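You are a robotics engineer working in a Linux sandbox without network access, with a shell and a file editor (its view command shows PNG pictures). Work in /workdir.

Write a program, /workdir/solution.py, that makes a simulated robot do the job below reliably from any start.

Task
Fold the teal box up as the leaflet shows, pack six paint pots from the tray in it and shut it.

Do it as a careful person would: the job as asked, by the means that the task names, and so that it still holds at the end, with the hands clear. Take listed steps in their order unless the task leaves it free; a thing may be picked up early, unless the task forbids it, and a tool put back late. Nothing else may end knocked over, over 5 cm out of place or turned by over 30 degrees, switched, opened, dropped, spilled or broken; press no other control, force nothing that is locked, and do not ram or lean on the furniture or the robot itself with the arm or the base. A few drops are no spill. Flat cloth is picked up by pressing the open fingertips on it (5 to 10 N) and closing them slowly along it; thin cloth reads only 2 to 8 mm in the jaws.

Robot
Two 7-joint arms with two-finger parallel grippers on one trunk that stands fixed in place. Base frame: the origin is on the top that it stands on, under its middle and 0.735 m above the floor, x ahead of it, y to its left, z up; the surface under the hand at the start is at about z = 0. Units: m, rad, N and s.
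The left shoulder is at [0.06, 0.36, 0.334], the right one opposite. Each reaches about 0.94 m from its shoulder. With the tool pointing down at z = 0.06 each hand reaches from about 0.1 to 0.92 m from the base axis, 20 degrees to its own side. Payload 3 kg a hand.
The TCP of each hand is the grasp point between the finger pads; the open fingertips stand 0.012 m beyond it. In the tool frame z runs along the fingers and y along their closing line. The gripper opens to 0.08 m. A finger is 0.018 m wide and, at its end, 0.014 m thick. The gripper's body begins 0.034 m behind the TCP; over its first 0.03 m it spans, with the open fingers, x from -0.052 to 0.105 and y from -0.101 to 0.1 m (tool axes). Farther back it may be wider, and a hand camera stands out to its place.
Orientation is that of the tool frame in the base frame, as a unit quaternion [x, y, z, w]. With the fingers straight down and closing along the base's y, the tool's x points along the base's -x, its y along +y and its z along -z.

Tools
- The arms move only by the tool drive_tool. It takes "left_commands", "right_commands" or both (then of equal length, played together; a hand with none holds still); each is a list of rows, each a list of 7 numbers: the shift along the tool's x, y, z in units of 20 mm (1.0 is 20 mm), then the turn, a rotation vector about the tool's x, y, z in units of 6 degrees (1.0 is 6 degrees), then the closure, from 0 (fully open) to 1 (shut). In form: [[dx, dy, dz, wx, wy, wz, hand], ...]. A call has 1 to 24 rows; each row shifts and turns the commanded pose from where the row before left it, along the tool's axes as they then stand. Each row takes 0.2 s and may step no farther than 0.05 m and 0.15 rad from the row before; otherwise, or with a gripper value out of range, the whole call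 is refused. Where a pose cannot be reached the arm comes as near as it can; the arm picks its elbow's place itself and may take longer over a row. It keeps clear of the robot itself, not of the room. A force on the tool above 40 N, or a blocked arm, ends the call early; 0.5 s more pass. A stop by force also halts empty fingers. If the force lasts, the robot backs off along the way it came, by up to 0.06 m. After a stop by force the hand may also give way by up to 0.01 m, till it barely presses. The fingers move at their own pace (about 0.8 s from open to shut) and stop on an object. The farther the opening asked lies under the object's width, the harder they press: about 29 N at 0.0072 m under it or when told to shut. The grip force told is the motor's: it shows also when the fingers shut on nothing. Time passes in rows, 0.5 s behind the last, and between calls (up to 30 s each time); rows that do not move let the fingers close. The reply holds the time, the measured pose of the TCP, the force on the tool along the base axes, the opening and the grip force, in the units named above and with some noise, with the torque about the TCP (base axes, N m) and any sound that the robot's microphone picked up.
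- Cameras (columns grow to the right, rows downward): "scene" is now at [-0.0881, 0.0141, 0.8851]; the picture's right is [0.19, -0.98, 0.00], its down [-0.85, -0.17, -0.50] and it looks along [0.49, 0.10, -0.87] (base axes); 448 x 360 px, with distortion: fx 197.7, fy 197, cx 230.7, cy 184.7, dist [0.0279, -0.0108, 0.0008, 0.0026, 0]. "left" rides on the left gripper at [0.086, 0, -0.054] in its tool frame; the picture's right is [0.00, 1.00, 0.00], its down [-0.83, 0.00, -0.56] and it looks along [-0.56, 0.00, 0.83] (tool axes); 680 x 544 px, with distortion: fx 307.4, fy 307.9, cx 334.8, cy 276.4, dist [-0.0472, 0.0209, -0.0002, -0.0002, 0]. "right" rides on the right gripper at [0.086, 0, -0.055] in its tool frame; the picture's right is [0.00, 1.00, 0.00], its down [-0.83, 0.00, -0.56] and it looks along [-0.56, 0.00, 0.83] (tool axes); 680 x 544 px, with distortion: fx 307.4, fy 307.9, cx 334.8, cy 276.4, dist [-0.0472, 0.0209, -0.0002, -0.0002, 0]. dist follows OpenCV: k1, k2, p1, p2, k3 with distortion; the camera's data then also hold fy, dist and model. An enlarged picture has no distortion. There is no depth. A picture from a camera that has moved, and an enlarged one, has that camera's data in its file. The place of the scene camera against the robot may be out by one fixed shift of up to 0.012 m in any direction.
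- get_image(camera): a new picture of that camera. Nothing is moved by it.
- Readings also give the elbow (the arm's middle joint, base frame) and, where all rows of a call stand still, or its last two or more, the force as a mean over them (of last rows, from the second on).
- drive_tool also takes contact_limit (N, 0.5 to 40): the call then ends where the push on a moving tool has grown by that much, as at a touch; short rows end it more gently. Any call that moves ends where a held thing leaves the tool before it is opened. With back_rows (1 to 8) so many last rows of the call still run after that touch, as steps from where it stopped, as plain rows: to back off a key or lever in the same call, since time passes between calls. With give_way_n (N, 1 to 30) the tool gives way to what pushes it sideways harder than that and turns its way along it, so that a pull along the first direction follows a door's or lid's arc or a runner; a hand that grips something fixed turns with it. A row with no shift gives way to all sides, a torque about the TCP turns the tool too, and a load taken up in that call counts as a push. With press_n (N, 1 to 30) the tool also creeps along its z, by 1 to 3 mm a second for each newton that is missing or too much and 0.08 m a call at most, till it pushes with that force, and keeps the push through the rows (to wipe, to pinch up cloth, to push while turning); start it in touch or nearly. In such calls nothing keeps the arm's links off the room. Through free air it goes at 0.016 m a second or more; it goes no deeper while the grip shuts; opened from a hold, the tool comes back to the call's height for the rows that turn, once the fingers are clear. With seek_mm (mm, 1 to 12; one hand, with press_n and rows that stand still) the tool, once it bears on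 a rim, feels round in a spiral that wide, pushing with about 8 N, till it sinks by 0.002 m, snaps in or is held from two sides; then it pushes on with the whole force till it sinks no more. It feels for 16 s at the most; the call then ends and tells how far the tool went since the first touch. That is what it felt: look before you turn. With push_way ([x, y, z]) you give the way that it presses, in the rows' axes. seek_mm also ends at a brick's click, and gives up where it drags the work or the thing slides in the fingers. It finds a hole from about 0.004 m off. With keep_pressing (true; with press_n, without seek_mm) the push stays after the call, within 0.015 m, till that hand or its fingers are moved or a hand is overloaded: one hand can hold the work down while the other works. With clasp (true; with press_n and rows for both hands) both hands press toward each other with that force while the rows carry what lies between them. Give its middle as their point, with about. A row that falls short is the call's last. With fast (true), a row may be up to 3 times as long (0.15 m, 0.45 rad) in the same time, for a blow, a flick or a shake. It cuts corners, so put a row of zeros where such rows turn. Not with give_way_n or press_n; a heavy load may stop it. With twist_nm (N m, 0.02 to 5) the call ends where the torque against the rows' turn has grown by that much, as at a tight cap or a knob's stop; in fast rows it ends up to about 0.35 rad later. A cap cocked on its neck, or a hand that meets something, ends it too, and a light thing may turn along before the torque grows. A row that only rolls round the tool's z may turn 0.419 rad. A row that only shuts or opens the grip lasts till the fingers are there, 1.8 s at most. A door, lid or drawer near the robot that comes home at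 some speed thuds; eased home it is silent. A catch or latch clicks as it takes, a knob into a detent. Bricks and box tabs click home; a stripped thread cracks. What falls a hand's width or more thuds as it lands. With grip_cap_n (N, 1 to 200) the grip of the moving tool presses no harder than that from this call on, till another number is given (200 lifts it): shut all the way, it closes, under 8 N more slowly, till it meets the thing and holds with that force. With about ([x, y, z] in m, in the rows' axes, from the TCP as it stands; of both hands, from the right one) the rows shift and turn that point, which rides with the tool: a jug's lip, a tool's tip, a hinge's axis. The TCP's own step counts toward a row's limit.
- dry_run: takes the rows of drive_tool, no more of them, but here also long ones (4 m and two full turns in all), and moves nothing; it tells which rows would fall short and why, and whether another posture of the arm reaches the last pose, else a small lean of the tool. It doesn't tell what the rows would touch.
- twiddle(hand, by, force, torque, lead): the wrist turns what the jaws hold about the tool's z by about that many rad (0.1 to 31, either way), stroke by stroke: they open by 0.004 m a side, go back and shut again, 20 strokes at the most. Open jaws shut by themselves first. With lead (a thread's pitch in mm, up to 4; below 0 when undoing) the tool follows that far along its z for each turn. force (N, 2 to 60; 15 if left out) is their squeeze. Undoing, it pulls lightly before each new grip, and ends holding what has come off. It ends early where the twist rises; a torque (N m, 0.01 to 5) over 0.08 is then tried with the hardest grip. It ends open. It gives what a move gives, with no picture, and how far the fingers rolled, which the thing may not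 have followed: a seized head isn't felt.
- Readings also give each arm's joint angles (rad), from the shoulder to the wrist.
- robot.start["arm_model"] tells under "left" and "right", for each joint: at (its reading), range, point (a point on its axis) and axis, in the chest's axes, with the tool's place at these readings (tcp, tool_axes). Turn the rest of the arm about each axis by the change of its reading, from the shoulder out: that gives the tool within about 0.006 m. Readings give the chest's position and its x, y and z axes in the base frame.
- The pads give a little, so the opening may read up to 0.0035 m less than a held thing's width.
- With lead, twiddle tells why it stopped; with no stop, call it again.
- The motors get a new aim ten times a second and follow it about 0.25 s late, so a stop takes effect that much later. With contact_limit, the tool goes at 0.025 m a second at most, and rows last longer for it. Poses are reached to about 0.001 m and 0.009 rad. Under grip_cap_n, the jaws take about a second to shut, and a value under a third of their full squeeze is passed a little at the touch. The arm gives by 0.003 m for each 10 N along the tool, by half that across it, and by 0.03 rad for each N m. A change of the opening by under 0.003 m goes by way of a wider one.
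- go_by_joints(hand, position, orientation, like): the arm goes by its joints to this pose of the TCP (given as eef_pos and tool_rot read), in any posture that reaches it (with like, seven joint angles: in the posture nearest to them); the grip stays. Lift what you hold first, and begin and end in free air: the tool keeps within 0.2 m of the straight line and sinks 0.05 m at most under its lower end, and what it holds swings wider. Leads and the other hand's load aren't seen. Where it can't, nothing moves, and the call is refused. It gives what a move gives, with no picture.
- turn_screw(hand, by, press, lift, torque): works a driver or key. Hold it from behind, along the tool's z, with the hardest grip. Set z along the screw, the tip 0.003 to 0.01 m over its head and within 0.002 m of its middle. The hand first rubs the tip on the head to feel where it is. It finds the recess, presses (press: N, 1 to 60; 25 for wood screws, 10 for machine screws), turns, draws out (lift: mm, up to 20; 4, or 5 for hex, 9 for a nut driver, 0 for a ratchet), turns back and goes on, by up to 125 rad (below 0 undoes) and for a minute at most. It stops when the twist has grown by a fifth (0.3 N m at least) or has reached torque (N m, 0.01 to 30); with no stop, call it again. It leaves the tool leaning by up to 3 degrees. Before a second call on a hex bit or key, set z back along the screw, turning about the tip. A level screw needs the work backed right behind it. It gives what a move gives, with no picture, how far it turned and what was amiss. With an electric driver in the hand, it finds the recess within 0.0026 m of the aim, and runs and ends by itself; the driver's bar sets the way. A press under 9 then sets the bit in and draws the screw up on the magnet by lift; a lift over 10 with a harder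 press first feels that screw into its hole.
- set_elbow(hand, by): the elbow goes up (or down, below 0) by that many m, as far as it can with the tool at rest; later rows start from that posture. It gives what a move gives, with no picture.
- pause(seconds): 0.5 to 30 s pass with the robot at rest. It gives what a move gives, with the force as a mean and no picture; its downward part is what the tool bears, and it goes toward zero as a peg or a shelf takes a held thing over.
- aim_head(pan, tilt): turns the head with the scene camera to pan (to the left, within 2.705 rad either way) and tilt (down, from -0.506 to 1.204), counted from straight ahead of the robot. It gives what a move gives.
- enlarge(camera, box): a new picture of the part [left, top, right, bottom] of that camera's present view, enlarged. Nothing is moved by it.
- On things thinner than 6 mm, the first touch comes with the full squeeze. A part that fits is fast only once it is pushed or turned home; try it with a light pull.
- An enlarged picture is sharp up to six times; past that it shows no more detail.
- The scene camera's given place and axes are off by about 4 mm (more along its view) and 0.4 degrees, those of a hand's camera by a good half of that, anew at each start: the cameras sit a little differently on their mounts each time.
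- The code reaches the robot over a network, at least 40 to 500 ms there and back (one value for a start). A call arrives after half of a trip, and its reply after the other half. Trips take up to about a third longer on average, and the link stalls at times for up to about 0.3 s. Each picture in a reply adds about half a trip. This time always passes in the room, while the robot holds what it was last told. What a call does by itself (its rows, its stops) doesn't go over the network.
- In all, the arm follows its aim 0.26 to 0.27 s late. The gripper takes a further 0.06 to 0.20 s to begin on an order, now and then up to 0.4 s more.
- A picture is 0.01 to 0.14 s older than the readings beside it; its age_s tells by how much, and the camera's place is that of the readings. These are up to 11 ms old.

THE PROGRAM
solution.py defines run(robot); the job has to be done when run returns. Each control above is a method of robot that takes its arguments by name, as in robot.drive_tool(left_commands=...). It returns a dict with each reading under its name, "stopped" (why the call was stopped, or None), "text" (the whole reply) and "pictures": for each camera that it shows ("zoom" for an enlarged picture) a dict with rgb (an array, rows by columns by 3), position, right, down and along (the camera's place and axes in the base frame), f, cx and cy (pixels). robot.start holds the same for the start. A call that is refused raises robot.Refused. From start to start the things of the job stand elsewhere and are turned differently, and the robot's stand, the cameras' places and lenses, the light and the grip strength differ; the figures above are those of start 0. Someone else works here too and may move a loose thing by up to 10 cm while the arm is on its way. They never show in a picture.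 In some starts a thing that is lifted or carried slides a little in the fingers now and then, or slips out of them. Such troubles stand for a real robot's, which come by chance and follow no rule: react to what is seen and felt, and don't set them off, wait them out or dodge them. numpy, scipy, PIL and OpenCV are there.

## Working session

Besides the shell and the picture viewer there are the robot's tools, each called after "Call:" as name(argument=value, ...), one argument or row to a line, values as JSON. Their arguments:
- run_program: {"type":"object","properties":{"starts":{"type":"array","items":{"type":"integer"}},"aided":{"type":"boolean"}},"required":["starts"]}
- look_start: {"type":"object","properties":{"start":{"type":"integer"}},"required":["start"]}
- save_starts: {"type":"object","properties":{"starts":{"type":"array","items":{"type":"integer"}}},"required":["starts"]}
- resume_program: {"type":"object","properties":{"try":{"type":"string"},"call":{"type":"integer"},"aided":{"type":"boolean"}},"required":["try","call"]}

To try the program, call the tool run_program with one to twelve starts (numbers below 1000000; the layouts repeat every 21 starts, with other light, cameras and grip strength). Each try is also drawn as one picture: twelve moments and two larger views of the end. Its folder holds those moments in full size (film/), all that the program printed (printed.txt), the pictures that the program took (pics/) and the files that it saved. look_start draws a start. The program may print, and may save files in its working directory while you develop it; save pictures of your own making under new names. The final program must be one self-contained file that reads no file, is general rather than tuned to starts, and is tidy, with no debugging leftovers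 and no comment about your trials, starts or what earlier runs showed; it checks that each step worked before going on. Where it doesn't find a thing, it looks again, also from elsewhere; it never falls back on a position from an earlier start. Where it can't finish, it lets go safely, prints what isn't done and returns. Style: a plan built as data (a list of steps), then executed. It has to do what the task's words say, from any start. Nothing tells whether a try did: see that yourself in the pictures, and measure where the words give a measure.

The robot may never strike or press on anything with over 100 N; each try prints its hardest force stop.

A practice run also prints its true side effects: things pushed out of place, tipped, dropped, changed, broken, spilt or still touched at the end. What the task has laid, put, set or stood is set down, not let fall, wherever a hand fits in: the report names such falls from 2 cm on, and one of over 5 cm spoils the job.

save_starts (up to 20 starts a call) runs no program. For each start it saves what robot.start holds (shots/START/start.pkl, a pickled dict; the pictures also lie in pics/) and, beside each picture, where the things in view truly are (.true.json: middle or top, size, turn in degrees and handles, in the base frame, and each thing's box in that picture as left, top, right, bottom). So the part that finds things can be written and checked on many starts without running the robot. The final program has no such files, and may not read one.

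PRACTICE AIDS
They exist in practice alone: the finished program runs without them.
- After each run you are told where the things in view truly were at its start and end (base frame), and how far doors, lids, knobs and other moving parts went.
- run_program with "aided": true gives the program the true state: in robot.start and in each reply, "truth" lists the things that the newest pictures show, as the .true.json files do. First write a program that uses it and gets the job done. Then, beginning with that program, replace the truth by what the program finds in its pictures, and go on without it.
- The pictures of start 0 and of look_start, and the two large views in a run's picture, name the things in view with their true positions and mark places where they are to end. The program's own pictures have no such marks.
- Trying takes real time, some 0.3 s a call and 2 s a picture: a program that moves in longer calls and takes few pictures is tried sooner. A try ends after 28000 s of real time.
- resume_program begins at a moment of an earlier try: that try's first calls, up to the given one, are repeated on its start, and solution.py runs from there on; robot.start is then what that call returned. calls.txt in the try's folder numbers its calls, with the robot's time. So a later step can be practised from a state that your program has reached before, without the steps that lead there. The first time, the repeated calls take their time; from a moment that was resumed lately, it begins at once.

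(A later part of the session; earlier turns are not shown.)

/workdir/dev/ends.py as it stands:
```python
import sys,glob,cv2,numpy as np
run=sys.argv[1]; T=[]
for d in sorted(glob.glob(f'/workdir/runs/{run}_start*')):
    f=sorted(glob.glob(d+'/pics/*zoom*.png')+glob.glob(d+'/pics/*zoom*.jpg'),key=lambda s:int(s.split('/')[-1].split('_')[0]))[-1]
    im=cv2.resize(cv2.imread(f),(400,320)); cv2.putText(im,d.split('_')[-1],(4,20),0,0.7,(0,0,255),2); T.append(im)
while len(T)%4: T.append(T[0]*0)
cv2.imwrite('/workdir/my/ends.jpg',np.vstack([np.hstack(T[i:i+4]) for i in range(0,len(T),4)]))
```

Call:
run_program(
  starts=[110,111,112,113,114,115,116,117,118,121,122,123],
)

```text
start 110: the program ran to its end; ended at 2031 s after 1035 calls; force stops 1, the hardest at 40 N; side effects: none; picture: runs/100_start110/film.png
truly, at the start (base frame, m): teal box middle [0.141, 0.18, 0.002], turned -93.0 degrees; paint pot middle [0.105, -0.131, 0.018], turned -108.0 degrees; teal box inside top [0.143, 0.18, 0.003], turned -93.0 degrees; paint pot middle [0.255, -0.093, 0.018], turned -106.0 degrees; paint pot middle [0.173, -0.145, 0.018], turned -120.0 degrees; paint pot middle [0.242, -0.159, 0.018], turned -92.0 degrees; paint pot middle [0.118, -0.065, 0.018], turned -122.0 degrees; paint pot middle [0.187, -0.079, 0.018], turned -94.0 degrees; box leaflet middle [0.565, 0.191, 0.133], turned -77.0 degrees; teal box lid flap middle [0.432, 0.163, 0.002], turned to 0.0 degrees (shut 90.0, open 0.0); teal box lid middle [0.34, 0.168, 0.002], turned to 0.0 degrees (shut 90.0, open 0.0); teal box left lid wing middle [0.349, 0.267, 0.002], turned to 0.0 degrees (shut 90.0, open 0.0); teal box right lid wing middle [0.337, 0.069, 0.002], turned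 to 0.0 degrees (shut 90.0, open 0.0); teal box back wall middle [0.243, 0.174, 0.002], turned to -0.0 degrees (shut 90.0, open 0.0); teal box left back ear middle [0.249, 0.284, 0.002], turned to 0.0 degrees (shut 90.0, open 0.0); teal box right back ear middle [0.236, 0.065, 0.002], turned to 0.0 degrees (shut 90.0, open 0.0)
truly, at the end (base frame, m): teal box middle [0.356, 0.217, 0.002], turned 16.0 degrees; paint pot middle [0.319, 0.244, 0.017], turned -123.0 degrees; teal box inside top [0.355, 0.219, 0.003], turned 16.0 degrees; paint pot middle [0.306, 0.203, 0.017], turned -101.0 degrees; paint pot middle [0.352, 0.214, 0.017], turned -75.0 degrees; paint pot middle [0.337, 0.173, 0.017], turned -63.0 degrees; paint pot middle [0.389, 0.246, 0.017], turned -78.0 degrees; paint pot middle [0.393, 0.199, 0.017], turned -112.0 degrees; folded blue t-shirt middle [0.276, -0.517, 0.031], turned -89.0 degrees; folded green t-shirt middle [0.279, -0.513, 0.01], turned -91.0 degrees; teal box right back ear middle [0.389, 0.303, 0.027], turned to 89.6 degrees (shut 90.0, open 0.0); teal box back wall middle [0.334, 0.292, 0.027], turned to 87.6 degrees (shut 90.0, open 0.0); teal box left back ear middle [0.282, 0.272, 0.027], turned to 89.5 degrees (shut 90.0, open 0.0); teal box lid middle [0.354, 0.224, 0.052], turned to 93.1 degrees (shut 90.0, open 0.0); teal box right lid wing middle [0.431, 0.243, 0.032], turned to 89.4 degrees (shut 90.0, open 0.0); teal box right side middle [0.437, 0.24, 0.027], turned to 89.4 degrees (shut 90.0, open 0.0)
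truly, parts that move: teal box lid flap turns from 90 (shut) to 0 (open) degrees: 0 at the start, 0 to 114.5 on the way, 86.6 at the end; teal box lid turns from 90 (shut) to 0 (open) degrees: 0 at the start, -0.6 to 93.1 on the way, 93.1 at the end; teal box left lid wing turns from 90 (shut) to 0 (open) degrees: 0 at the start, 0 to 168 on the way, 90.6 at the end; teal box right lid wing turns from 90 (shut) to 0 (open) degrees: 0 at the start, 0 to 165.8 on the way, 89.4 at the end; teal box back wall turns from 90 (shut) to 0 (open) degrees: -0 at the start, -1.2 to 87.6 on the way, 87.6 at the end; teal box left back ear turns from 90 (shut) to 0 (open) degrees: 0 at the start, -3.9 to 169.7 on the way, 89.5 at the end; teal box right back ear turns from 90 (shut) to 0 (open) degrees: 0 at the start, -1 to 172 on the way, 89.6 at the end; teal box left side turns from 90 (shut) to 0 (open) degrees: -0 at the start, -0 to 136.5 on the way, 89.4 at the end
Trying to fold up the flap: the lid flap stands at only -2 degrees
The box is folded, packed and shut.

start 111: the program ran to its end; ended at 1316 s after 843 calls; force stops 0; side effects: none; picture: runs/100_start111/film.png
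truly, at the start (base frame, m): teal box middle [0.17, 0.205, 0.002], turned -100.0 degrees; paint pot middle [0.117, -0.133, 0.018], turned -63.0 degrees; teal box inside top [0.172, 0.205, 0.003], turned -100.0 degrees; paint pot middle [0.205, -0.175, 0.018], turned -61.0 degrees; paint pot middle [0.183, -0.11, 0.018], turned -75.0 degrees; paint pot middle [0.072, -0.219, 0.018], turned -77.0 degrees; paint pot middle [0.139, -0.197, 0.018], turned -89.0 degrees; paint pot middle [0.051, -0.155, 0.018], turned -91.0 degrees; box leaflet middle [0.603, 0.106, 0.133], turned -89.0 degrees; folded blue t-shirt middle [0.326, -0.467, 0.031], turned -89.0 degrees; folded green t-shirt middle [0.328, -0.463, 0.01], turned -91.0 degrees; teal box lid flap middle [0.457, 0.155, 0.002], turned to 0.0 degrees (shut 90.0, open 0.0); teal box right lid wing middle [0.352, 0.073, 0.002], turned to 0.0 degrees (shut 90.0, open 0.0); teal box lid middle [0.366, 0.171, 0.002], turned to 0.0 degrees (shut 90.0, open 0.0)
truly, at the end (base frame, m): teal box middle [0.34, 0.134, 0.002], turned -2.0 degrees; paint pot middle [0.313, 0.174, 0.017], turned -55.0 degrees; teal box inside top [0.34, 0.136, 0.003], turned -2.0 degrees; paint pot middle [0.289, 0.137, 0.017], turned 89.0 degrees; paint pot middle [0.334, 0.135, 0.017], turned -76.0 degrees; paint pot middle [0.31, 0.099, 0.017], turned 99.0 degrees; paint pot middle [0.38, 0.152, 0.017], turned 50.0 degrees; paint pot middle [0.368, 0.108, 0.017], turned -81.0 degrees; folded blue t-shirt middle [0.326, -0.467, 0.031], turned -89.0 degrees; folded green t-shirt middle [0.328, -0.463, 0.01], turned -91.0 degrees; teal box back wall middle [0.342, 0.212, 0.027], turned to 87.5 degrees (shut 90.0, open 0.0); teal box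 right back ear middle [0.398, 0.206, 0.027], turned to 89.4 degrees (shut 90.0, open 0.0); teal box left back ear middle [0.287, 0.21, 0.027], turned to 89.4 degrees (shut 90.0, open 0.0); teal box lid middle [0.34, 0.142, 0.053], turned to 91.9 degrees (shut 90.0, open 0.0)
truly, parts that move: teal box lid flap turns from 90 (shut) to 0 (open) degrees: 0 at the start, 0 to 111.5 on the way, 87.7 at the end; teal box right lid wing turns from 90 (shut) to 0 (open) degrees: 0 at the start, -0.1 to 164.6 on the way, 88.3 at the end; teal box lid turns from 90 (shut) to 0 (open) degrees: 0 at the start, -0.6 to 91.9 on the way, 91.9 at the end; teal box left back ear turns from 90 (shut) to 0 (open) degrees: 0 at the start, -1.2 to 170.4 on the way, 89.4 at the end; teal box left lid wing turns from 90 (shut) to 0 (open) degrees: 0 at the start, 0 to 165.7 on the way, 88.7 at the end; teal box left side turns from 90 (shut) to 0 (open) degrees: -0 at the start, -0 to 135.6 on the way, 89.2 at the end; teal box back wall turns from 90 (shut) to 0 (open) degrees: -0 at the start, -1.3 to 87.5 on the way, 87.5 at the end; teal box left front ear turns from 90 (shut) to 0 (open) degrees: -0 at the start, -2.2 to 143 on the way, 89.6 at the end
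The box is folded, packed and shut.

start 112: the program ran to its end; ended at 1440 s after 839 calls; force stops 0; side effects: none; picture: runs/100_start112/film.png
truly, at the start (base frame, m): teal box middle [0.135, 0.17, 0.002], turned -85.0 degrees; paint pot middle [0.18, -0.121, 0.018], turned 102.0 degrees; teal box inside top [0.136, 0.17, 0.003], turned -85.0 degrees; paint pot middle [0.12, -0.156, 0.018], turned 130.0 degrees; paint pot middle [0.275, -0.144, 0.018], turned 100.0 degrees; paint pot middle [0.154, -0.215, 0.018], turned 116.0 degrees; paint pot middle [0.24, -0.085, 0.018], turned 114.0 degrees; paint pot middle [0.214, -0.179, 0.018], turned 128.0 degrees; box leaflet middle [0.594, 0.032, 0.133], turned -92.0 degrees; folded blue t-shirt middle [0.326, -0.467, 0.031], turned -89.0 degrees; folded green t-shirt middle [0.328, -0.463, 0.01], turned -91.0 degrees; teal box lid flap middle [0.425, 0.196, 0.002], turned to 0.0 degrees (shut 90.0, open 0.0)
truly, at the end (base frame, m): teal box middle [0.353, 0.148, 0.002], turned 0.0 degrees; paint pot middle [0.327, 0.188, 0.017], turned 115.0 degrees; teal box inside top [0.353, 0.15, 0.003], turned 0.0 degrees; paint pot middle [0.302, 0.15, 0.017], turned 91.0 degrees; paint pot middle [0.347, 0.149, 0.017], turned 109.0 degrees; paint pot middle [0.323, 0.112, 0.017], turned 135.0 degrees; paint pot middle [0.392, 0.168, 0.017], turned 92.0 degrees; paint pot middle [0.382, 0.126, 0.017], turned -8.0 degrees; folded blue t-shirt middle [0.326, -0.467, 0.031], turned -89.0 degrees; folded green t-shirt middle [0.328, -0.463, 0.01], turned -91.0 degrees; teal box back wall middle [0.353, 0.226, 0.027], turned to 87.5 degrees (shut 90.0, open 0.0); teal box right back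 ear middle [0.409, 0.221, 0.027], turned to 89.5 degrees (shut 90.0, open 0.0); teal box left back ear middle [0.298, 0.222, 0.027], turned to 89.5 degrees (shut 90.0, open 0.0); teal box lid middle [0.353, 0.155, 0.053], turned to 92.2 degrees (shut 90.0, open 0.0)
truly, parts that move: teal box lid flap turns from 90 (shut) to 0 (open) degrees: 0 at the start, 0 to 113.9 on the way, 87.5 at the end; teal box right lid wing turns from 90 (shut) to 0 (open) degrees: 0 at the start, 0 to 164.7 on the way, 88.9 at the end; teal box left lid wing turns from 90 (shut) to 0 (open) degrees: 0 at the start, 0 to 165 on the way, 89 at the end; teal box left back ear turns from 90 (shut) to 0 (open) degrees: 0 at the start, -1.1 to 172 on the way, 89.5 at the end; teal box lid turns from 90 (shut) to 0 (open) degrees: 0 at the start, -0.7 to 92.2 on the way, 92.2 at the end; teal box left side turns from 90 (shut) to 0 (open) degrees: -0 at the start, -0 to 136 on the way, 89.2 at the end; teal box back wall turns from 90 (shut) to 0 (open) degrees: -0 at the start, -1.2 to 87.5 on the way, 87.5 at the end; teal box right back ear turns from 90 (shut) to 0 (open) degrees: 0 at the start, -3.7 to 172 on the way, 89.5 at the end
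The box is folded, packed and shut.

start 113: the program ran to its end; ended at 1207 s after 819 calls; force stops 1, the hardest at 40 N; side effects: none; picture: runs/100_start113/film.png
truly, at the start (base frame, m): teal box middle [0.187, 0.181, 0.002], turned -119.0 degrees; paint pot middle [0.272, -0.084, 0.018], turned -82.0 degrees; teal box inside top [0.189, 0.18, 0.003], turned -119.0 degrees; paint pot middle [0.148, -0.18, 0.018], turned -84.0 degrees; paint pot middle [0.217, -0.165, 0.018], turned -96.0 degrees; paint pot middle [0.285, -0.151, 0.018], turned -68.0 degrees; paint pot middle [0.135, -0.113, 0.018], turned -98.0 degrees; paint pot middle [0.203, -0.099, 0.018], turned -70.0 degrees; box leaflet middle [0.633, 0.174, 0.133], turned -99.0 degrees; teal box lid flap middle [0.442, 0.04, 0.002], turned to 0.0 degrees (shut 90.0, open 0.0); teal box left lid wing middle [0.412, 0.169, 0.002], turned to 0.0 degrees (shut 90.0, open 0.0); folded blue t-shirt middle [0.325, -0.467, 0.031], turned -89.0 degrees; folded green t-shirt middle [0.328, -0.463, 0.01], turned -91.0 degrees; teal box lid middle [0.361, 0.084, 0.002], turned to 0.0 degrees (shut 90.0, open 0.0)
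truly, at the end (base frame, m): teal box middle [0.37, 0.12, 0.002], turned -1.0 degrees; paint pot middle [0.345, 0.158, 0.017], turned -82.0 degrees; teal box inside top [0.37, 0.122, 0.003], turned -1.0 degrees; paint pot middle [0.319, 0.123, 0.017], turned -60.0 degrees; paint pot middle [0.366, 0.119, 0.017], turned -63.0 degrees; paint pot middle [0.341, 0.084, 0.017], turned -89.0 degrees; paint pot middle [0.41, 0.138, 0.017], turned -58.0 degrees; paint pot middle [0.4, 0.095, 0.017], turned -69.0 degrees; folded blue t-shirt middle [0.325, -0.467, 0.031], turned -89.0 degrees; folded green t-shirt middle [0.328, -0.463, 0.01], turned -91.0 degrees; teal box back wall middle [0.372, 0.198, 0.027], turned to 87.9 degrees (shut 90.0, open 0.0); teal box left back ear middle [0.316, 0.195, 0.027], turned to 90.1 degrees (shut 90.0, open 0.0); teal box right back ear middle [0.428, 0.192, 0.027], turned to 90.1 degrees (shut 90.0, open 0.0)
truly, parts that move: teal box lid flap turns from 90 (shut) to 0 (open) degrees: 0 at the start, -0.1 to 114.2 on the way, 87.4 at the end; teal box left lid wing turns from 90 (shut) to 0 (open) degrees: 0 at the start, 0 to 167.8 on the way, 88.9 at the end; teal box lid turns from 90 (shut) to 0 (open) degrees: 0 at the start, -0.5 to 92.4 on the way, 92.4 at the end; teal box left side turns from 90 (shut) to 0 (open) degrees: -0 at the start, -0 to 136.9 on the way, 89.3 at the end; teal box left front ear turns from 90 (shut) to 0 (open) degrees: -0 at the start, -4.6 to 142.5 on the way, 89.6 at the end; teal box left back ear turns from 90 (shut) to 0 (open) degrees: 0 at the start, -0.9 to 172 on the way, 90.1 at the end; teal box back wall turns from 90 (shut) to 0 (open) degrees: -0 at the start, -1.1 to 87.9 on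 the way, 87.9 at the end; teal box right back ear turns from 90 (shut) to 0 (open) degrees: 0 at the start, -3.3 to 172 on the way, 90.1 at the end
The box is folded, packed and shut.

start 114: the program ran to its end; ended at 1196 s after 804 calls; force stops 0; side effects: none; picture: runs/100_start114/film.png
truly, at the start (base frame, m): teal box middle [0.116, 0.189, 0.002], turned -60.0 degrees; paint pot middle [0.263, -0.19, 0.018], turned 65.0 degrees; teal box inside top [0.117, 0.19, 0.003], turned -60.0 degrees; paint pot middle [0.199, -0.116, 0.018], turned 67.0 degrees; paint pot middle [0.269, -0.123, 0.018], turned 79.0 degrees; paint pot middle [0.129, -0.11, 0.018], turned 95.0 degrees; paint pot middle [0.193, -0.184, 0.018], turned 93.0 degrees; paint pot middle [0.123, -0.177, 0.018], turned 81.0 degrees; box leaflet middle [0.642, 0.19, 0.133], turned -98.0 degrees; folded blue t-shirt middle [0.325, -0.467, 0.031], turned -89.0 degrees; folded green t-shirt middle [0.328, -0.463, 0.01], turned -91.0 degrees; teal box right lid wing middle [0.34, 0.204, 0.002], turned to 0.0 degrees (shut 90.0, open 0.0); tray middle [0.196, -0.15, 0.005], turned 85.0 degrees; teal box right back ear middle [0.258, 0.145, 0.002], turned to 0.0 degrees (shut 90.0, open 0.0)
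truly, at the end (base frame, m): teal box middle [0.367, 0.122, 0.002], turned 0.0 degrees; paint pot middle [0.339, 0.161, 0.017], turned 100.0 degrees; teal box inside top [0.367, 0.124, 0.003], turned 0.0 degrees; paint pot middle [0.315, 0.125, 0.017], turned 58.0 degrees; paint pot middle [0.362, 0.123, 0.017], turned 72.0 degrees; paint pot middle [0.337, 0.086, 0.017], turned 83.0 degrees; paint pot middle [0.408, 0.141, 0.017], turned 15.0 degrees; paint pot middle [0.398, 0.096, 0.017], turned 117.0 degrees; folded blue t-shirt middle [0.325, -0.467, 0.031], turned -89.0 degrees; folded green t-shirt middle [0.328, -0.463, 0.01], turned -91.0 degrees; teal box back wall middle [0.366, 0.199, 0.027], turned to 87.9 degrees (shut 90.0, open 0.0); teal box left back ear middle [0.311, 0.195, 0.027], turned to 89.5 degrees (shut 90.0, open 0.0); teal box right back ear middle [0.422, 0.195, 0.027], turned to 90.0 degrees (shut 90.0, open 0.0)
truly, parts that move: teal box right lid wing turns from 90 (shut) to 0 (open) degrees: 0 at the start, -0.1 to 163.1 on the way, 87.9 at the end; teal box right back ear turns from 90 (shut) to 0 (open) degrees: 0 at the start, -3.9 to 172 on the way, 90 at the end; teal box lid flap turns from 90 (shut) to 0 (open) degrees: 0 at the start, 0 to 115.2 on the way, 87.4 at the end; teal box left lid wing turns from 90 (shut) to 0 (open) degrees: 0 at the start, 0 to 166.4 on the way, 88.6 at the end; teal box lid turns from 90 (shut) to 0 (open) degrees: 0 at the start, -0.5 to 92.3 on the way, 92.3 at the end; teal box left back ear turns from 90 (shut) to 0 (open) degrees: 0 at the start, -1.2 to 171.5 on the way, 89.5 at the end; teal box back wall turns from 90 (shut) to 0 (open) degrees: -0 at the start, -2.1 to 87.9 on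 the way, 87.9 at the end; teal box right side turns from 90 (shut) to 0 (open) degrees: -0 at the start, -0 to 136.7 on the way, 89.3 at the end
Trying to fold up the left wing: stopped in row 4 (left hand): the arm was blocked (arm near the robot's body); the commanded pose is now the measured one
The box is folded, packed and shut.

start 115: the program ran to its end; ended at 1496 s after 978 calls; force stops 1, the hardest at 40 N; side effects: none; picture: runs/100_start115/film.png
truly, at the start (base frame, m): teal box middle [0.054, 0.172, 0.002], turned -58.0 degrees; paint pot middle [0.156, -0.213, 0.018], turned -15.0 degrees; teal box inside top [0.055, 0.173, 0.003], turned -58.0 degrees; paint pot middle [0.149, -0.143, 0.018], turned 13.0 degrees; paint pot middle [0.223, -0.206, 0.018], turned -1.0 degrees; paint pot middle [0.217, -0.137, 0.018], turned -13.0 degrees; paint pot middle [0.143, -0.073, 0.018], turned 1.0 degrees; paint pot middle [0.21, -0.067, 0.018], turned 15.0 degrees; box leaflet middle [0.562, 0.092, 0.133], turned -92.0 degrees; folded blue t-shirt middle [0.276, -0.517, 0.031], turned -89.0 degrees; folded green t-shirt middle [0.279, -0.513, 0.01], turned -91.0 degrees; tray middle [0.183, -0.14, 0.005], turned 5.0 degrees
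truly, at the end (base frame, m): teal box middle [0.313, 0.121, 0.002], turned -2.0 degrees; paint pot middle [0.286, 0.16, 0.017], turned 17.0 degrees; teal box inside top [0.313, 0.123, 0.003], turned -2.0 degrees; paint pot middle [0.264, 0.125, 0.017], turned -87.0 degrees; paint pot middle [0.308, 0.12, 0.017], turned 75.0 degrees; paint pot middle [0.283, 0.084, 0.017], turned 2.0 degrees; paint pot middle [0.354, 0.138, 0.017], turned 1.0 degrees; paint pot middle [0.344, 0.094, 0.017], turned -158.0 degrees; folded blue t-shirt middle [0.276, -0.517, 0.031], turned -89.0 degrees; folded green t-shirt middle [0.279, -0.513, 0.01], turned -91.0 degrees; teal box back wall middle [0.316, 0.199, 0.027], turned to 87.5 degrees (shut 90.0, open 0.0); teal box right back ear middle [0.371, 0.193, 0.027], turned to 89.6 degrees (shut 90.0, open 0.0); teal box left back ear middle [0.26, 0.197, 0.027], turned to 89.4 degrees (shut 90.0, open 0.0)
truly, parts that move: teal box lid flap turns from 90 (shut) to 0 (open) degrees: 0 at the start, 0 to 112.6 on the way, 86.9 at the end; teal box left lid wing turns from 90 (shut) to 0 (open) degrees: 0 at the start, 0 to 166.9 on the way, 88.5 at the end; teal box lid turns from 90 (shut) to 0 (open) degrees: 0 at the start, -0.5 to 92.8 on the way, 92.8 at the end; teal box right lid wing turns from 90 (shut) to 0 (open) degrees: 0 at the start, 0 to 163.3 on the way, 87.9 at the end; teal box right back ear turns from 90 (shut) to 0 (open) degrees: 0 at the start, -3 to 172 on the way, 89.6 at the end; teal box right side turns from 90 (shut) to 0 (open) degrees: -0 at the start, -0.1 to 136.1 on the way, 89.3 at the end; teal box right front ear turns from 90 (shut) to 0 (open) degrees: -0 at the start, -3 to 143 on the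 way, 89.6 at the end; teal box back wall turns from 90 (shut) to 0 (open) degrees: -0 at the start, -1.2 to 87.5 on the way, 87.5 at the end
Trying to crease the right back ear: stopped in row 16 (right hand): the force on the tool passed its limit at 40 N (the readings are from after the stop); the commanded pose is now the measured one
The box is folded, packed and shut.

start 116: the program ran to its end; ended at 1102 s after 797 calls; force stops 0; side effects: none; picture: runs/100_start116/film.png
truly, at the start (base frame, m): teal box middle [0.196, 0.149, 0.002], turned -61.0 degrees; paint pot middle [0.165, -0.119, 0.018], turned -57.0 degrees; teal box inside top [0.197, 0.15, 0.003], turned -61.0 degrees; paint pot middle [0.257, -0.151, 0.018], turned -55.0 degrees; paint pot middle [0.101, -0.149, 0.018], turned -85.0 degrees; paint pot middle [0.13, -0.21, 0.018], turned -71.0 degrees; paint pot middle [0.193, -0.181, 0.018], turned -83.0 degrees; paint pot middle [0.228, -0.09, 0.018], turned -69.0 degrees; folded blue t-shirt middle [0.326, -0.467, 0.031], turned -89.0 degrees; box leaflet middle [0.641, 0.166, 0.133], turned -101.0 degrees; folded green t-shirt middle [0.328, -0.463, 0.01], turned -91.0 degrees; teal box right lid wing middle [0.421, 0.161, 0.002], turned to 0.0 degrees (shut 90.0, open 0.0); teal box right back ear middle [0.338, 0.103, 0.002], turned to 0.0 degrees (shut 90.0, open 0.0); teal box right side middle [0.249, 0.054, 0.002], turned to -0.0 degrees (shut 90.0, open 0.0); teal box lid middle [0.37, 0.246, 0.002], turned to 0.0 degrees (shut 90.0, open 0.0); teal box lid flap middle [0.451, 0.291, 0.002], turned to 0.0 degrees (shut 90.0, open 0.0)
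truly, at the end (base frame, m): teal box middle [0.369, 0.12, 0.002], turned -1.0 degrees; paint pot middle [0.342, 0.159, 0.017], turned -68.0 degrees; teal box inside top [0.369, 0.122, 0.003], turned -1.0 degrees; paint pot middle [0.319, 0.124, 0.017], turned -64.0 degrees; paint pot middle [0.364, 0.119, 0.017], turned -11.0 degrees; paint pot middle [0.338, 0.084, 0.017], turned -95.0 degrees; paint pot middle [0.41, 0.138, 0.017], turned -4.0 degrees; paint pot middle [0.4, 0.092, 0.017], turned -35.0 degrees; folded blue t-shirt middle [0.326, -0.467, 0.031], turned -89.0 degrees; folded green t-shirt middle [0.328, -0.463, 0.01], turned -91.0 degrees; teal box back wall middle [0.37, 0.198, 0.027], turned to 87.5 degrees (shut 90.0, open 0.0); teal box left back ear middle [0.314, 0.194, 0.027], turned to 89.4 degrees (shut 90.0, open 0.0); teal box right back ear middle [0.426, 0.193, 0.027], turned to 89.5 degrees (shut 90.0, open 0.0)
truly, parts that move: teal box right lid wing turns from 90 (shut) to 0 (open) degrees: 0 at the start, 0 to 163.8 on the way, 87.8 at the end; teal box right back ear turns from 90 (shut) to 0 (open) degrees: 0 at the start, -3.6 to 172 on the way, 89.5 at the end; teal box right side turns from 90 (shut) to 0 (open) degrees: -0 at the start, -0 to 136.4 on the way, 89.2 at the end; teal box lid turns from 90 (shut) to 0 (open) degrees: 0 at the start, -0.5 to 92.4 on the way, 92.4 at the end; teal box lid flap turns from 90 (shut) to 0 (open) degrees: 0 at the start, -0.1 to 113 on the way, 87.3 at the end; teal box left lid wing turns from 90 (shut) to 0 (open) degrees: 0 at the start, 0 to 167.6 on the way, 88.4 at the end; teal box left back ear turns from 90 (shut) to 0 (open) degrees: 0 at the start, -1.1 to 171.9 on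 the way, 89.4 at the end; teal box back wall turns from 90 (shut) to 0 (open) degrees: -0 at the start, -1.1 to 87.5 on the way, 87.5 at the end
The box is folded, packed and shut.

start 117: the program ran to its end; ended at 1450 s after 970 calls; force stops 0; side effects: none; picture: runs/100_start117/film.png
truly, at the start (base frame, m): teal box middle [0.13, 0.184, 0.002], turned -83.0 degrees; paint pot middle [0.118, -0.056, 0.018], turned 170.0 degrees; teal box inside top [0.131, 0.184, 0.003], turned -83.0 degrees; paint pot middle [0.181, -0.131, 0.018], turned -176.0 degrees; paint pot middle [0.175, -0.201, 0.018], turned 172.0 degrees; paint pot middle [0.186, -0.061, 0.018], turned 156.0 degrees; paint pot middle [0.108, -0.196, 0.018], turned -174.0 degrees; paint pot middle [0.113, -0.126, 0.018], turned 158.0 degrees; box leaflet middle [0.593, 0.136, 0.133], turned -110.0 degrees; teal box lid flap middle [0.419, 0.219, 0.002], turned to 0.0 degrees (shut 90.0, open 0.0); folded blue t-shirt middle [0.326, -0.467, 0.031], turned -89.0 degrees; teal box right lid wing middle [0.343, 0.11, 0.002], turned to 0.0 degrees (shut 90.0, open 0.0); folded green t-shirt middle [0.328, -0.463, 0.01], turned -91.0 degrees; teal box lid middle [0.328, 0.208, 0.002], turned to 0.0 degrees (shut 90.0, open 0.0); teal box right back ear middle [0.244, 0.087, 0.002], turned to 0.0 degrees (shut 90.0, open 0.0); teal box left lid wing middle [0.319, 0.306, 0.002], turned to 0.0 degrees (shut 90.0, open 0.0)
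truly, at the end (base frame, m): teal box middle [0.355, 0.125, 0.002], turned -2.0 degrees; folded blue t-shirt middle [0.326, -0.467, 0.031], turned -89.0 degrees; folded green t-shirt middle [0.328, -0.463, 0.01], turned -91.0 degrees; teal box back wall middle [0.358, 0.202, 0.027], turned to 87.5 degrees (shut 90.0, open 0.0); teal box left back ear middle [0.302, 0.2, 0.027], turned to 89.4 degrees (shut 90.0, open 0.0); teal box lid middle [0.355, 0.132, 0.053], turned to 92.2 degrees (shut 90.0, open 0.0)
truly, parts that move: teal box lid flap turns from 90 (shut) to 0 (open) degrees: 0 at the start, -0.1 to 114.4 on the way, 87.4 at the end; teal box right lid wing turns from 90 (shut) to 0 (open) degrees: 0 at the start, 0 to 165.8 on the way, 88.4 at the end; teal box lid turns from 90 (shut) to 0 (open) degrees: 0 at the start, -0.6 to 92.2 on the way, 92.2 at the end; teal box right back ear turns from 90 (shut) to 0 (open) degrees: 0 at the start, -2.9 to 172 on the way, 89.4 at the end; teal box left lid wing turns from 90 (shut) to 0 (open) degrees: 0 at the start, 0 to 163.4 on the way, 87.9 at the end; teal box left back ear turns from 90 (shut) to 0 (open) degrees: 0 at the start, -1.1 to 170.1 on the way, 89.4 at the end; teal box left side turns from 90 (shut) to 0 (open) degrees: -0 at the start, -0 to 136.1 on the way, 89.3 at the end; teal box right side turns from 90 (shut) to 0 (open) degrees: -0 at the start, -0.1 to 136 on the way, 89.2 at the end
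Trying to fold up the flap: the lid flap stands at only 1 degrees
Trying to pack pot 3: the jaws do not hold the pot
The box is folded, packed and shut.

start 118: the program ran to its end; ended at 1593 s after 940 calls; force stops 2, the hardest at 40 N; side effects: none; picture: runs/100_start118/film.png
truly, at the start (base frame, m): teal box middle [0.054, 0.179, 0.002], turned -91.0 degrees; paint pot middle [0.248, -0.069, 0.018], turned 99.0 degrees; teal box inside top [0.056, 0.179, 0.003], turned -91.0 degrees; paint pot middle [0.181, -0.087, 0.018], turned 87.0 degrees; paint pot middle [0.132, -0.171, 0.018], turned 101.0 degrees; paint pot middle [0.199, -0.153, 0.018], turned 113.0 degrees; paint pot middle [0.114, -0.106, 0.018], turned 115.0 degrees; paint pot middle [0.267, -0.134, 0.018], turned 85.0 degrees; box leaflet middle [0.54, 0.057, 0.133], turned -97.0 degrees; folded blue t-shirt middle [0.276, -0.517, 0.031], turned -89.0 degrees; folded green t-shirt middle [0.279, -0.513, 0.01], turned -91.0 degrees; teal box lid flap middle [0.346, 0.172, 0.002], turned to 0.0 degrees (shut 90.0, open 0.0)
truly, at the end (base frame, m): teal box middle [0.3, 0.148, 0.002], turned -4.0 degrees; paint pot middle [0.276, 0.186, 0.017], turned 101.0 degrees; teal box inside top [0.301, 0.149, 0.003], turned -4.0 degrees; paint pot middle [0.25, 0.153, 0.017], turned 79.0 degrees; paint pot middle [0.296, 0.147, 0.017], turned 153.0 degrees; paint pot middle [0.269, 0.113, 0.017], turned 64.0 degrees; paint pot middle [0.343, 0.163, 0.017], turned -85.0 degrees; paint pot middle [0.33, 0.12, 0.017], turned 118.0 degrees; folded blue t-shirt middle [0.276, -0.517, 0.031], turned -89.0 degrees; folded green t-shirt middle [0.279, -0.513, 0.01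], turned -91.0 degrees; teal box back wall middle [0.306, 0.225, 0.027], turned to 87.6 degrees (shut 90.0, open 0.0); teal box right back ear middle [0.362, 0.217, 0.027], turned to 89.5 degrees (shut 90.0, open 0.0); teal box left back ear middle [0.251, 0.225, 0.027], turned to 89.4 degrees (shut 90.0, open 0.0); teal box lid middle [0.301, 0.155, 0.052], turned to 93.1 degrees (shut 90.0, open 0.0)
truly, parts that move: teal box lid flap turns from 90 (shut) to 0 (open) degrees: 0 at the start, 0 to 119.5 on the way, 86.6 at the end; teal box left lid wing turns from 90 (shut) to 0 (open) degrees: 0 at the start, 0 to 166.7 on the way, 89.7 at the end; teal box left back ear turns from 90 (shut) to 0 (open) degrees: 0 at the start, -1.1 to 172 on the way, 89.4 at the end; teal box lid turns from 90 (shut) to 0 (open) degrees: 0 at the start, -0.5 to 93.1 on the way, 93.1 at the end; teal box right lid wing turns from 90 (shut) to 0 (open) degrees: 0 at the start, 0 to 166.3 on the way, 89.5 at the end; teal box right back ear turns from 90 (shut) to 0 (open) degrees: 0 at the start, -4.8 to 172 on the way, 89.5 at the end; teal box back wall turns from 90 (shut) to 0 (open) degrees: -0 at the start, -1.2 to 87.6 on the way, 87.6 at the end; teal box right side turns from 90 (shut) to 0 (open) degrees: -0 at the start, -0 to 137 on the way, 89.4 at the end
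The box is folded, packed and shut.

start 121: the program ran to its end; ended at 1652 s after 978 calls; force stops 2, the hardest at 40 N; side effects: paint tray was pushed out of place; picture: runs/100_start121/film.png
truly, at the start (base frame, m): teal box middle [0.118, 0.202, 0.002], turned -80.0 degrees; paint pot middle [0.165, -0.07, 0.018], turned 35.0 degrees; teal box inside top [0.119, 0.202, 0.003], turned -80.0 degrees; paint pot middle [0.133, -0.008, 0.018], turned 23.0 degrees; paint pot middle [0.225, -0.038, 0.018], turned 9.0 degrees; paint pot middle [0.193, 0.024, 0.018], turned 37.0 degrees; paint pot middle [0.197, -0.132, 0.018], turned 7.0 degrees; paint pot middle [0.257, -0.1, 0.018], turned 21.0 degrees; box leaflet middle [0.624, 0.146, 0.133], turned -101.0 degrees; teal box lid flap middle [0.405, 0.251, 0.002], turned to 0.0 degrees (shut 90.0, open 0.0); folded blue t-shirt middle [0.325, -0.367, 0.031], turned -89.0 degrees; folded green t-shirt middle [0.328, -0.363, 0.01], turned -91.0 degrees; teal box lid middle [0.314, 0.236, 0.002], turned to 0.0 degrees (shut 90.0, open 0.0); teal box left lid wing middle [0.301, 0.334, 0.002], turned to 0.0 degrees (shut 90.0, open 0.0); teal box right lid wing middle [0.334, 0.139, 0.002], turned to 0.0 degrees (shut 90.0, open 0.0); tray middle [0.195, -0.054, 0.005], turned 27.0 degrees
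truly, at the end (base frame, m): teal box middle [0.371, 0.127, 0.002], turned -2.0 degrees; paint pot middle [0.344, 0.165, 0.017], turned 23.0 degrees; teal box inside top [0.371, 0.129, 0.003], turned -2.0 degrees; paint pot middle [0.32, 0.13, 0.017], turned 25.0 degrees; paint pot middle [0.366, 0.128, 0.017], turned -6.0 degrees; paint pot middle [0.342, 0.091, 0.017], turned 8.0 degrees; paint pot middle [0.412, 0.145, 0.017], turned 7.0 degrees; paint pot middle [0.401, 0.102, 0.017], turned -13.0 degrees; folded blue t-shirt middle [0.325, -0.367, 0.031], turned -89.0 degrees; folded green t-shirt middle [0.328, -0.363, 0.01], turned -91.0 degrees; teal box back wall middle [0.373, 0.205, 0.027], turned to 87.5 degrees (shut 90.0, open 0.0); teal box left back ear middle [0.317, 0.202, 0.027], turned to 89.4 degrees (shut 90.0, open 0.0); teal box right back ear middle [0.429, 0.199, 0.027], turned to 89.4 degrees (shut 90.0, open 0.0); teal box lid middle [0.371, 0.134, 0.053], turned to 91.9 degrees (shut 90.0, open 0.0)
truly, parts that move: teal box lid flap turns from 90 (shut) to 0 (open) degrees: 0 at the start, 0 to 115.4 on the way, 87.7 at the end; teal box lid turns from 90 (shut) to 0 (open) degrees: 0 at the start, -0.5 to 91.9 on the way, 91.9 at the end; teal box left lid wing turns from 90 (shut) to 0 (open) degrees: 0 at the start, 0 to 169.8 on the way, 90.3 at the end; teal box right lid wing turns from 90 (shut) to 0 (open) degrees: 0 at the start, 0 to 163.2 on the way, 88.1 at the end; teal box left back ear turns from 90 (shut) to 0 (open) degrees: 0 at the start, -1.2 to 170.6 on the way, 89.4 at the end; teal box back wall turns from 90 (shut) to 0 (open) degrees: -0 at the start, -2.8 to 87.5 on the way, 87.5 at the end; teal box left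 side turns from 90 (shut) to 0 (open) degrees: -0 at the start, -0 to 134.9 on the way, 89.2 at the end; teal box right back ear turns from 90 (shut) to 0 (open) degrees: 0 at the start, -4.7 to 172 on the way, 89.4 at the end
Trying to bring the blank within reach of both hands: the tray is not where it was
Trying to bring the blank within reach of both hands: the tray is not where it was
Trying to fold up the left wing: the left hand fell short of its aim
The box is folded, packed and shut.

start 122: the program ran to its end; ended at 1275 s after 908 calls; force stops 1, the hardest at 40 N; side effects: none; picture: runs/100_start122/film.png
truly, at the start (base frame, m): teal box middle [0.163, 0.136, 0.002], turned -83.0 degrees; paint pot middle [0.158, -0.183, 0.018], turned -159.0 degrees; teal box inside top [0.165, 0.136, 0.003], turned -83.0 degrees; paint pot middle [0.167, -0.085, 0.018], turned -161.0 degrees; paint pot middle [0.255, -0.195, 0.018], turned -145.0 degrees; paint pot middle [0.202, -0.237, 0.018], turned -131.0 degrees; paint pot middle [0.114, -0.128, 0.018], turned -147.0 degrees; paint pot middle [0.211, -0.14, 0.018], turned -133.0 degrees; box leaflet middle [0.609, 0.17, 0.133], turned -83.0 degrees; teal box right lid wing middle [0.376, 0.061, 0.002], turned to 0.0 degrees (shut 90.0, open 0.0); teal box lid flap middle [0.453, 0.17, 0.002], turned to 0.0 degrees (shut 90.0, open 0.0); teal box lid middle [0.361, 0.159, 0.002], turned to 0.0 degrees (shut 90.0, open 0.0); folded blue t-shirt middle [0.326, -0.467, 0.031], turned -89.0 degrees; teal box right back ear middle [0.277, 0.039, 0.002], turned to 0.0 degrees (shut 90.0, open 0.0); folded green t-shirt middle [0.328, -0.463, 0.01], turned -91.0 degrees; teal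 box back wall middle [0.265, 0.148, 0.002], turned to -0.0 degrees (shut 90.0, open 0.0)
truly, at the end (base frame, m): teal box middle [0.319, 0.101, 0.002], turned 1.0 degrees; folded blue t-shirt middle [0.326, -0.467, 0.031], turned -89.0 degrees; folded green t-shirt middle [0.328, -0.463, 0.01], turned -91.0 degrees; teal box back wall middle [0.319, 0.178, 0.027], turned to 87.5 degrees (shut 90.0, open 0.0); teal box left back ear middle [0.263, 0.174, 0.027], turned to 89.4 degrees (shut 90.0, open 0.0)
truly, parts that move: teal box right lid wing turns from 90 (shut) to 0 (open) degrees: 0 at the start, 0 to 164.7 on the way, 87.8 at the end; teal box lid flap turns from 90 (shut) to 0 (open) degrees: 0 at the start, 0 to 116.4 on the way, 87.4 at the end; teal box lid turns from 90 (shut) to 0 (open) degrees: 0 at the start, -0.6 to 92.3 on the way, 92.3 at the end; teal box right back ear turns from 90 (shut) to 0 (open) degrees: 0 at the start, -3.7 to 172 on the way, 89.6 at the end; teal box back wall turns from 90 (shut) to 0 (open) degrees: -0 at the start, -1.3 to 87.5 on the way, 87.5 at the end; teal box left lid wing turns from 90 (shut) to 0 (open) degrees: 0 at the start, 0 to 167.8 on the way, 89 at the end; teal box left back ear turns from 90 (shut) to 0 (open) degrees: 0 at the start, -0.9 to 169.8 on the way, 89.4 at the end; teal box right side turns from 90 (shut) to 0 (open) degrees: -0 at the start, -0 to 136.5 on the way, 89.2 at the end
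Trying to pack pot 1: a pot is not where it was
Trying to pack pot 2: the jaws do not hold the pot
The box is folded, packed and shut.

start 123: the program ran to its end; ended at 1184 s after 843 calls; force stops 3, the hardest at 40 N; side effects: none; picture: runs/100_start123/film.png
truly, at the start (base frame, m): teal box middle [0.185, 0.139, 0.002], turned -111.0 degrees; paint pot middle [0.181, -0.073, 0.018], turned -22.0 degrees; teal box inside top [0.187, 0.138, 0.003], turned -111.0 degrees; paint pot middle [0.159, -0.14, 0.018], turned -10.0 degrees; paint pot middle [0.203, -0.227, 0.018], turned -24.0 degrees; paint pot middle [0.245, -0.094, 0.018], turned -8.0 degrees; paint pot middle [0.224, -0.161, 0.018], turned -36.0 degrees; paint pot middle [0.138, -0.207, 0.018], turned -38.0 degrees; box leaflet middle [0.618, 0.124, 0.133], turned -85.0 degrees; teal box lid flap middle [0.458, 0.035, 0.002], turned to 0.0 degrees (shut 90.0, open 0.0); folded blue t-shirt middle [0.325, -0.517, 0.031], turned -89.0 degrees; folded green t-shirt middle [0.328, -0.513, 0.01], turned -91.0 degrees; teal box left lid wing middle [0.41, 0.16, 0.002], turned to 0.0 degrees (shut 90.0, open 0.0); teal box lid middle [0.372, 0.068, 0.002], turned to 0.0 degrees (shut 90.0, open 0.0); teal box right lid wing middle [0.339, -0.025, 0.002], turned to 0.0 degrees (shut 90.0, open 0.0); teal box left back ear middle [0.319, 0.205, 0.002], turned to 0.0 degrees (shut 90.0, open 0.0)
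truly, at the end (base frame, m): teal box middle [0.368, 0.121, 0.002], turned 0.0 degrees; paint pot middle [0.34, 0.158, 0.017], turned 34.0 degrees; teal box inside top [0.368, 0.123, 0.003], turned 0.0 degrees; paint pot middle [0.316, 0.122, 0.017], turned -111.0 degrees; paint pot middle [0.362, 0.121, 0.017], turned -89.0 degrees; paint pot middle [0.338, 0.084, 0.017], turned 0.0 degrees; paint pot middle [0.408, 0.139, 0.017], turned -42.0 degrees; paint pot middle [0.398, 0.096, 0.017], turned -1.0 degrees; folded blue t-shirt middle [0.325, -0.517, 0.031], turned -89.0 degrees; folded green t-shirt middle [0.328, -0.513, 0.01], turned -91.0 degrees; teal box back wall middle [0.368, 0.199, 0.027], turned to 87.5 degrees (shut 90.0, open 0.0); teal box left back ear middle [0.312, 0.194, 0.027], turned to 89.5 degrees (shut 90.0, open 0.0); teal box right back ear middle [0.423, 0.195, 0.027], turned to 89.5 degrees (shut 90.0, open 0.0)
truly, parts that move: teal box lid flap turns from 90 (shut) to 0 (open) degrees: 0 at the start, 0 to 113.6 on the way, 87.5 at the end; teal box left lid wing turns from 90 (shut) to 0 (open) degrees: 0 at the start, 0 to 166.7 on the way, 88.6 at the end; teal box lid turns from 90 (shut) to 0 (open) degrees: 0 at the start, -0.5 to 92.1 on the way, 92.1 at the end; teal box right lid wing turns from 90 (shut) to 0 (open) degrees: 0 at the start, 0 to 165.1 on the way, 88.4 at the end; teal box left back ear turns from 90 (shut) to 0 (open) degrees: 0 at the start, -1.4 to 171.9 on the way, 89.5 at the end; teal box left side turns from 90 (shut) to 0 (open) degrees: -0 at the start, -0 to 135 on the way, 89.2 at the end; teal box left front ear turns from 90 (shut) to 0 (open) degrees: -0 at the start, -1.4 to 143 on the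 way, 89.6 at the end; teal box back wall turns from 90 (shut) to 0 (open) degrees: -0 at the start, -1.2 to 87.5 on the way, 87.5 at the end
The box is folded, packed and shut.
```

```bash
cd /workdir; python3 dev/ends.py 100; head -230 runs/100_start121/calls.txt | cut -c1-150 | grep -v "dry_run\|enlarge\|get_image" | head -120; cat dev/sheet.py
```

```text
1 1.4 s drive_tool
2 3.0 s drive_tool
3 5.2 s go_by_joints
4 7.2 s go_by_joints
5 8.6 s aim_head
13 20.8 s go_by_joints
14 22.2 s go_by_joints
16 24.8 s drive_tool
19 32.2 s go_by_joints
20 36.0 s go_by_joints
21 38.8 s go_by_joints
23 40.8 s drive_tool
26 49.9 s go_by_joints
27 53.1 s go_by_joints
32 63.1 s go_by_joints
36 69.8 s go_by_joints
40 73.3 s go_by_joints
41 76.9 s go_by_joints
42 83.4 s go_by_joints
46 87.8 s go_by_joints
47 90.5 s go_by_joints
51 93.9 s go_by_joints
52 96.1 s go_by_joints
53 97.3 s aim_head
61 108.1 s go_by_joints
62 110.1 s go_by_joints
66 116.6 s go_by_joints
67 120.5 s go_by_joints
68 124.4 s go_by_joints
72 133.9 s go_by_joints
73 136.9 s go_by_joints
78 150.1 s go_by_joints
79 152.3 s go_by_joints
80 156.8 s go_by_joints
82 158.6 s drive_tool
86 161.2 s drive_tool
87 162.3 s go_by_joints
88 165.2 s go_by_joints
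89 166.5 s aim_head
97 176.4 s go_by_joints
98 180.0 s go_by_joints
102 187.7 s go_by_joints
103 190.7 s go_by_joints
104 193.8 s go_by_joints
106 195.7 s drive_tool
109 206.1 s go_by_joints
110 209.0 s go_by_joints
115 222.7 s go_by_joints
116 224.9 s go_by_joints
117 228.9 s go_by_joints
119 230.9 s drive_tool
123 234.4 s drive_tool
124 235.8 s drive_tool
125 241.3 s drive_tool
126 246.9 s drive_tool
127 247.9 s drive_tool
128 249.4 s drive_tool
131 253.0 s go_by_joints
132 255.3 s go_by_joints
137 258.8 s drive_tool
138 260.1 s drive_tool
139 265.7 s drive_tool
140 271.2 s drive_tool
141 274.3 s drive_tool
142 275.8 s drive_tool
145 280.3 s go_by_joints
146 282.5 s go_by_joints
151 286.4 s drive_tool
152 287.7 s drive_tool
153 293.3 s drive_tool
154 295.6 s drive_tool
155 297.1 s drive_tool
158 302.5 s go_by_joints
163 305.4 s drive_tool
164 309.9 s go_by_joints
165 311.1 s aim_head
171 320.8 s go_by_joints
176 324.3 s drive_tool
177 325.7 s drive_tool
178 329.5 s drive_tool
179 331.2 s drive_tool
182 335.9 s go_by_joints
187 339.6 s drive_tool
188 340.9 s drive_tool
189 346.5 s drive_tool
190 350.3 s drive_tool
191 352.0 s drive_tool
194 354.7 s go_by_joints
195 357.3 s go_by_joints
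196 360.4 s go_by_joints
197 362.3 s go_by_joints
201 366.4 s go_by_joints
205 369.8 s go_by_joints
206 373.4 s go_by_joints
210 377.3 s go_by_joints
211 380.9 s go_by_joints
215 384.6 s go_by_joints
216 387.2 s go_by_joints
217 390.8 s go_by_joints
218 393.2 s go_by_joints
220 395.0 s drive_tool
223 403.1 s go_by_joints
227 407.2 s go_by_joints
import sys,glob,cv2,numpy as np
T=[]
for a in sys.argv[1:]:
    if 'start' in a: d='/workdir/runs/'+a; continue
    f=glob.glob(f'{d}/pics/{int(a):03d}_*.png')[0]
    im=cv2.resize(cv2.imread(f),(400,320)); cv2.putText(im,d.split('start')[-1]+' '+f.split('/')[-1][:-4],(4,20),0,0.6,(0,0,255),2); T.append(im)
while len(T)%4: T.append(T[0]*0)
cv2.imwrite('/workdir/my/m.jpg',np.vstack([np.hstack(T[i:i+4]) for i in range(0,len(T),4)]))
```

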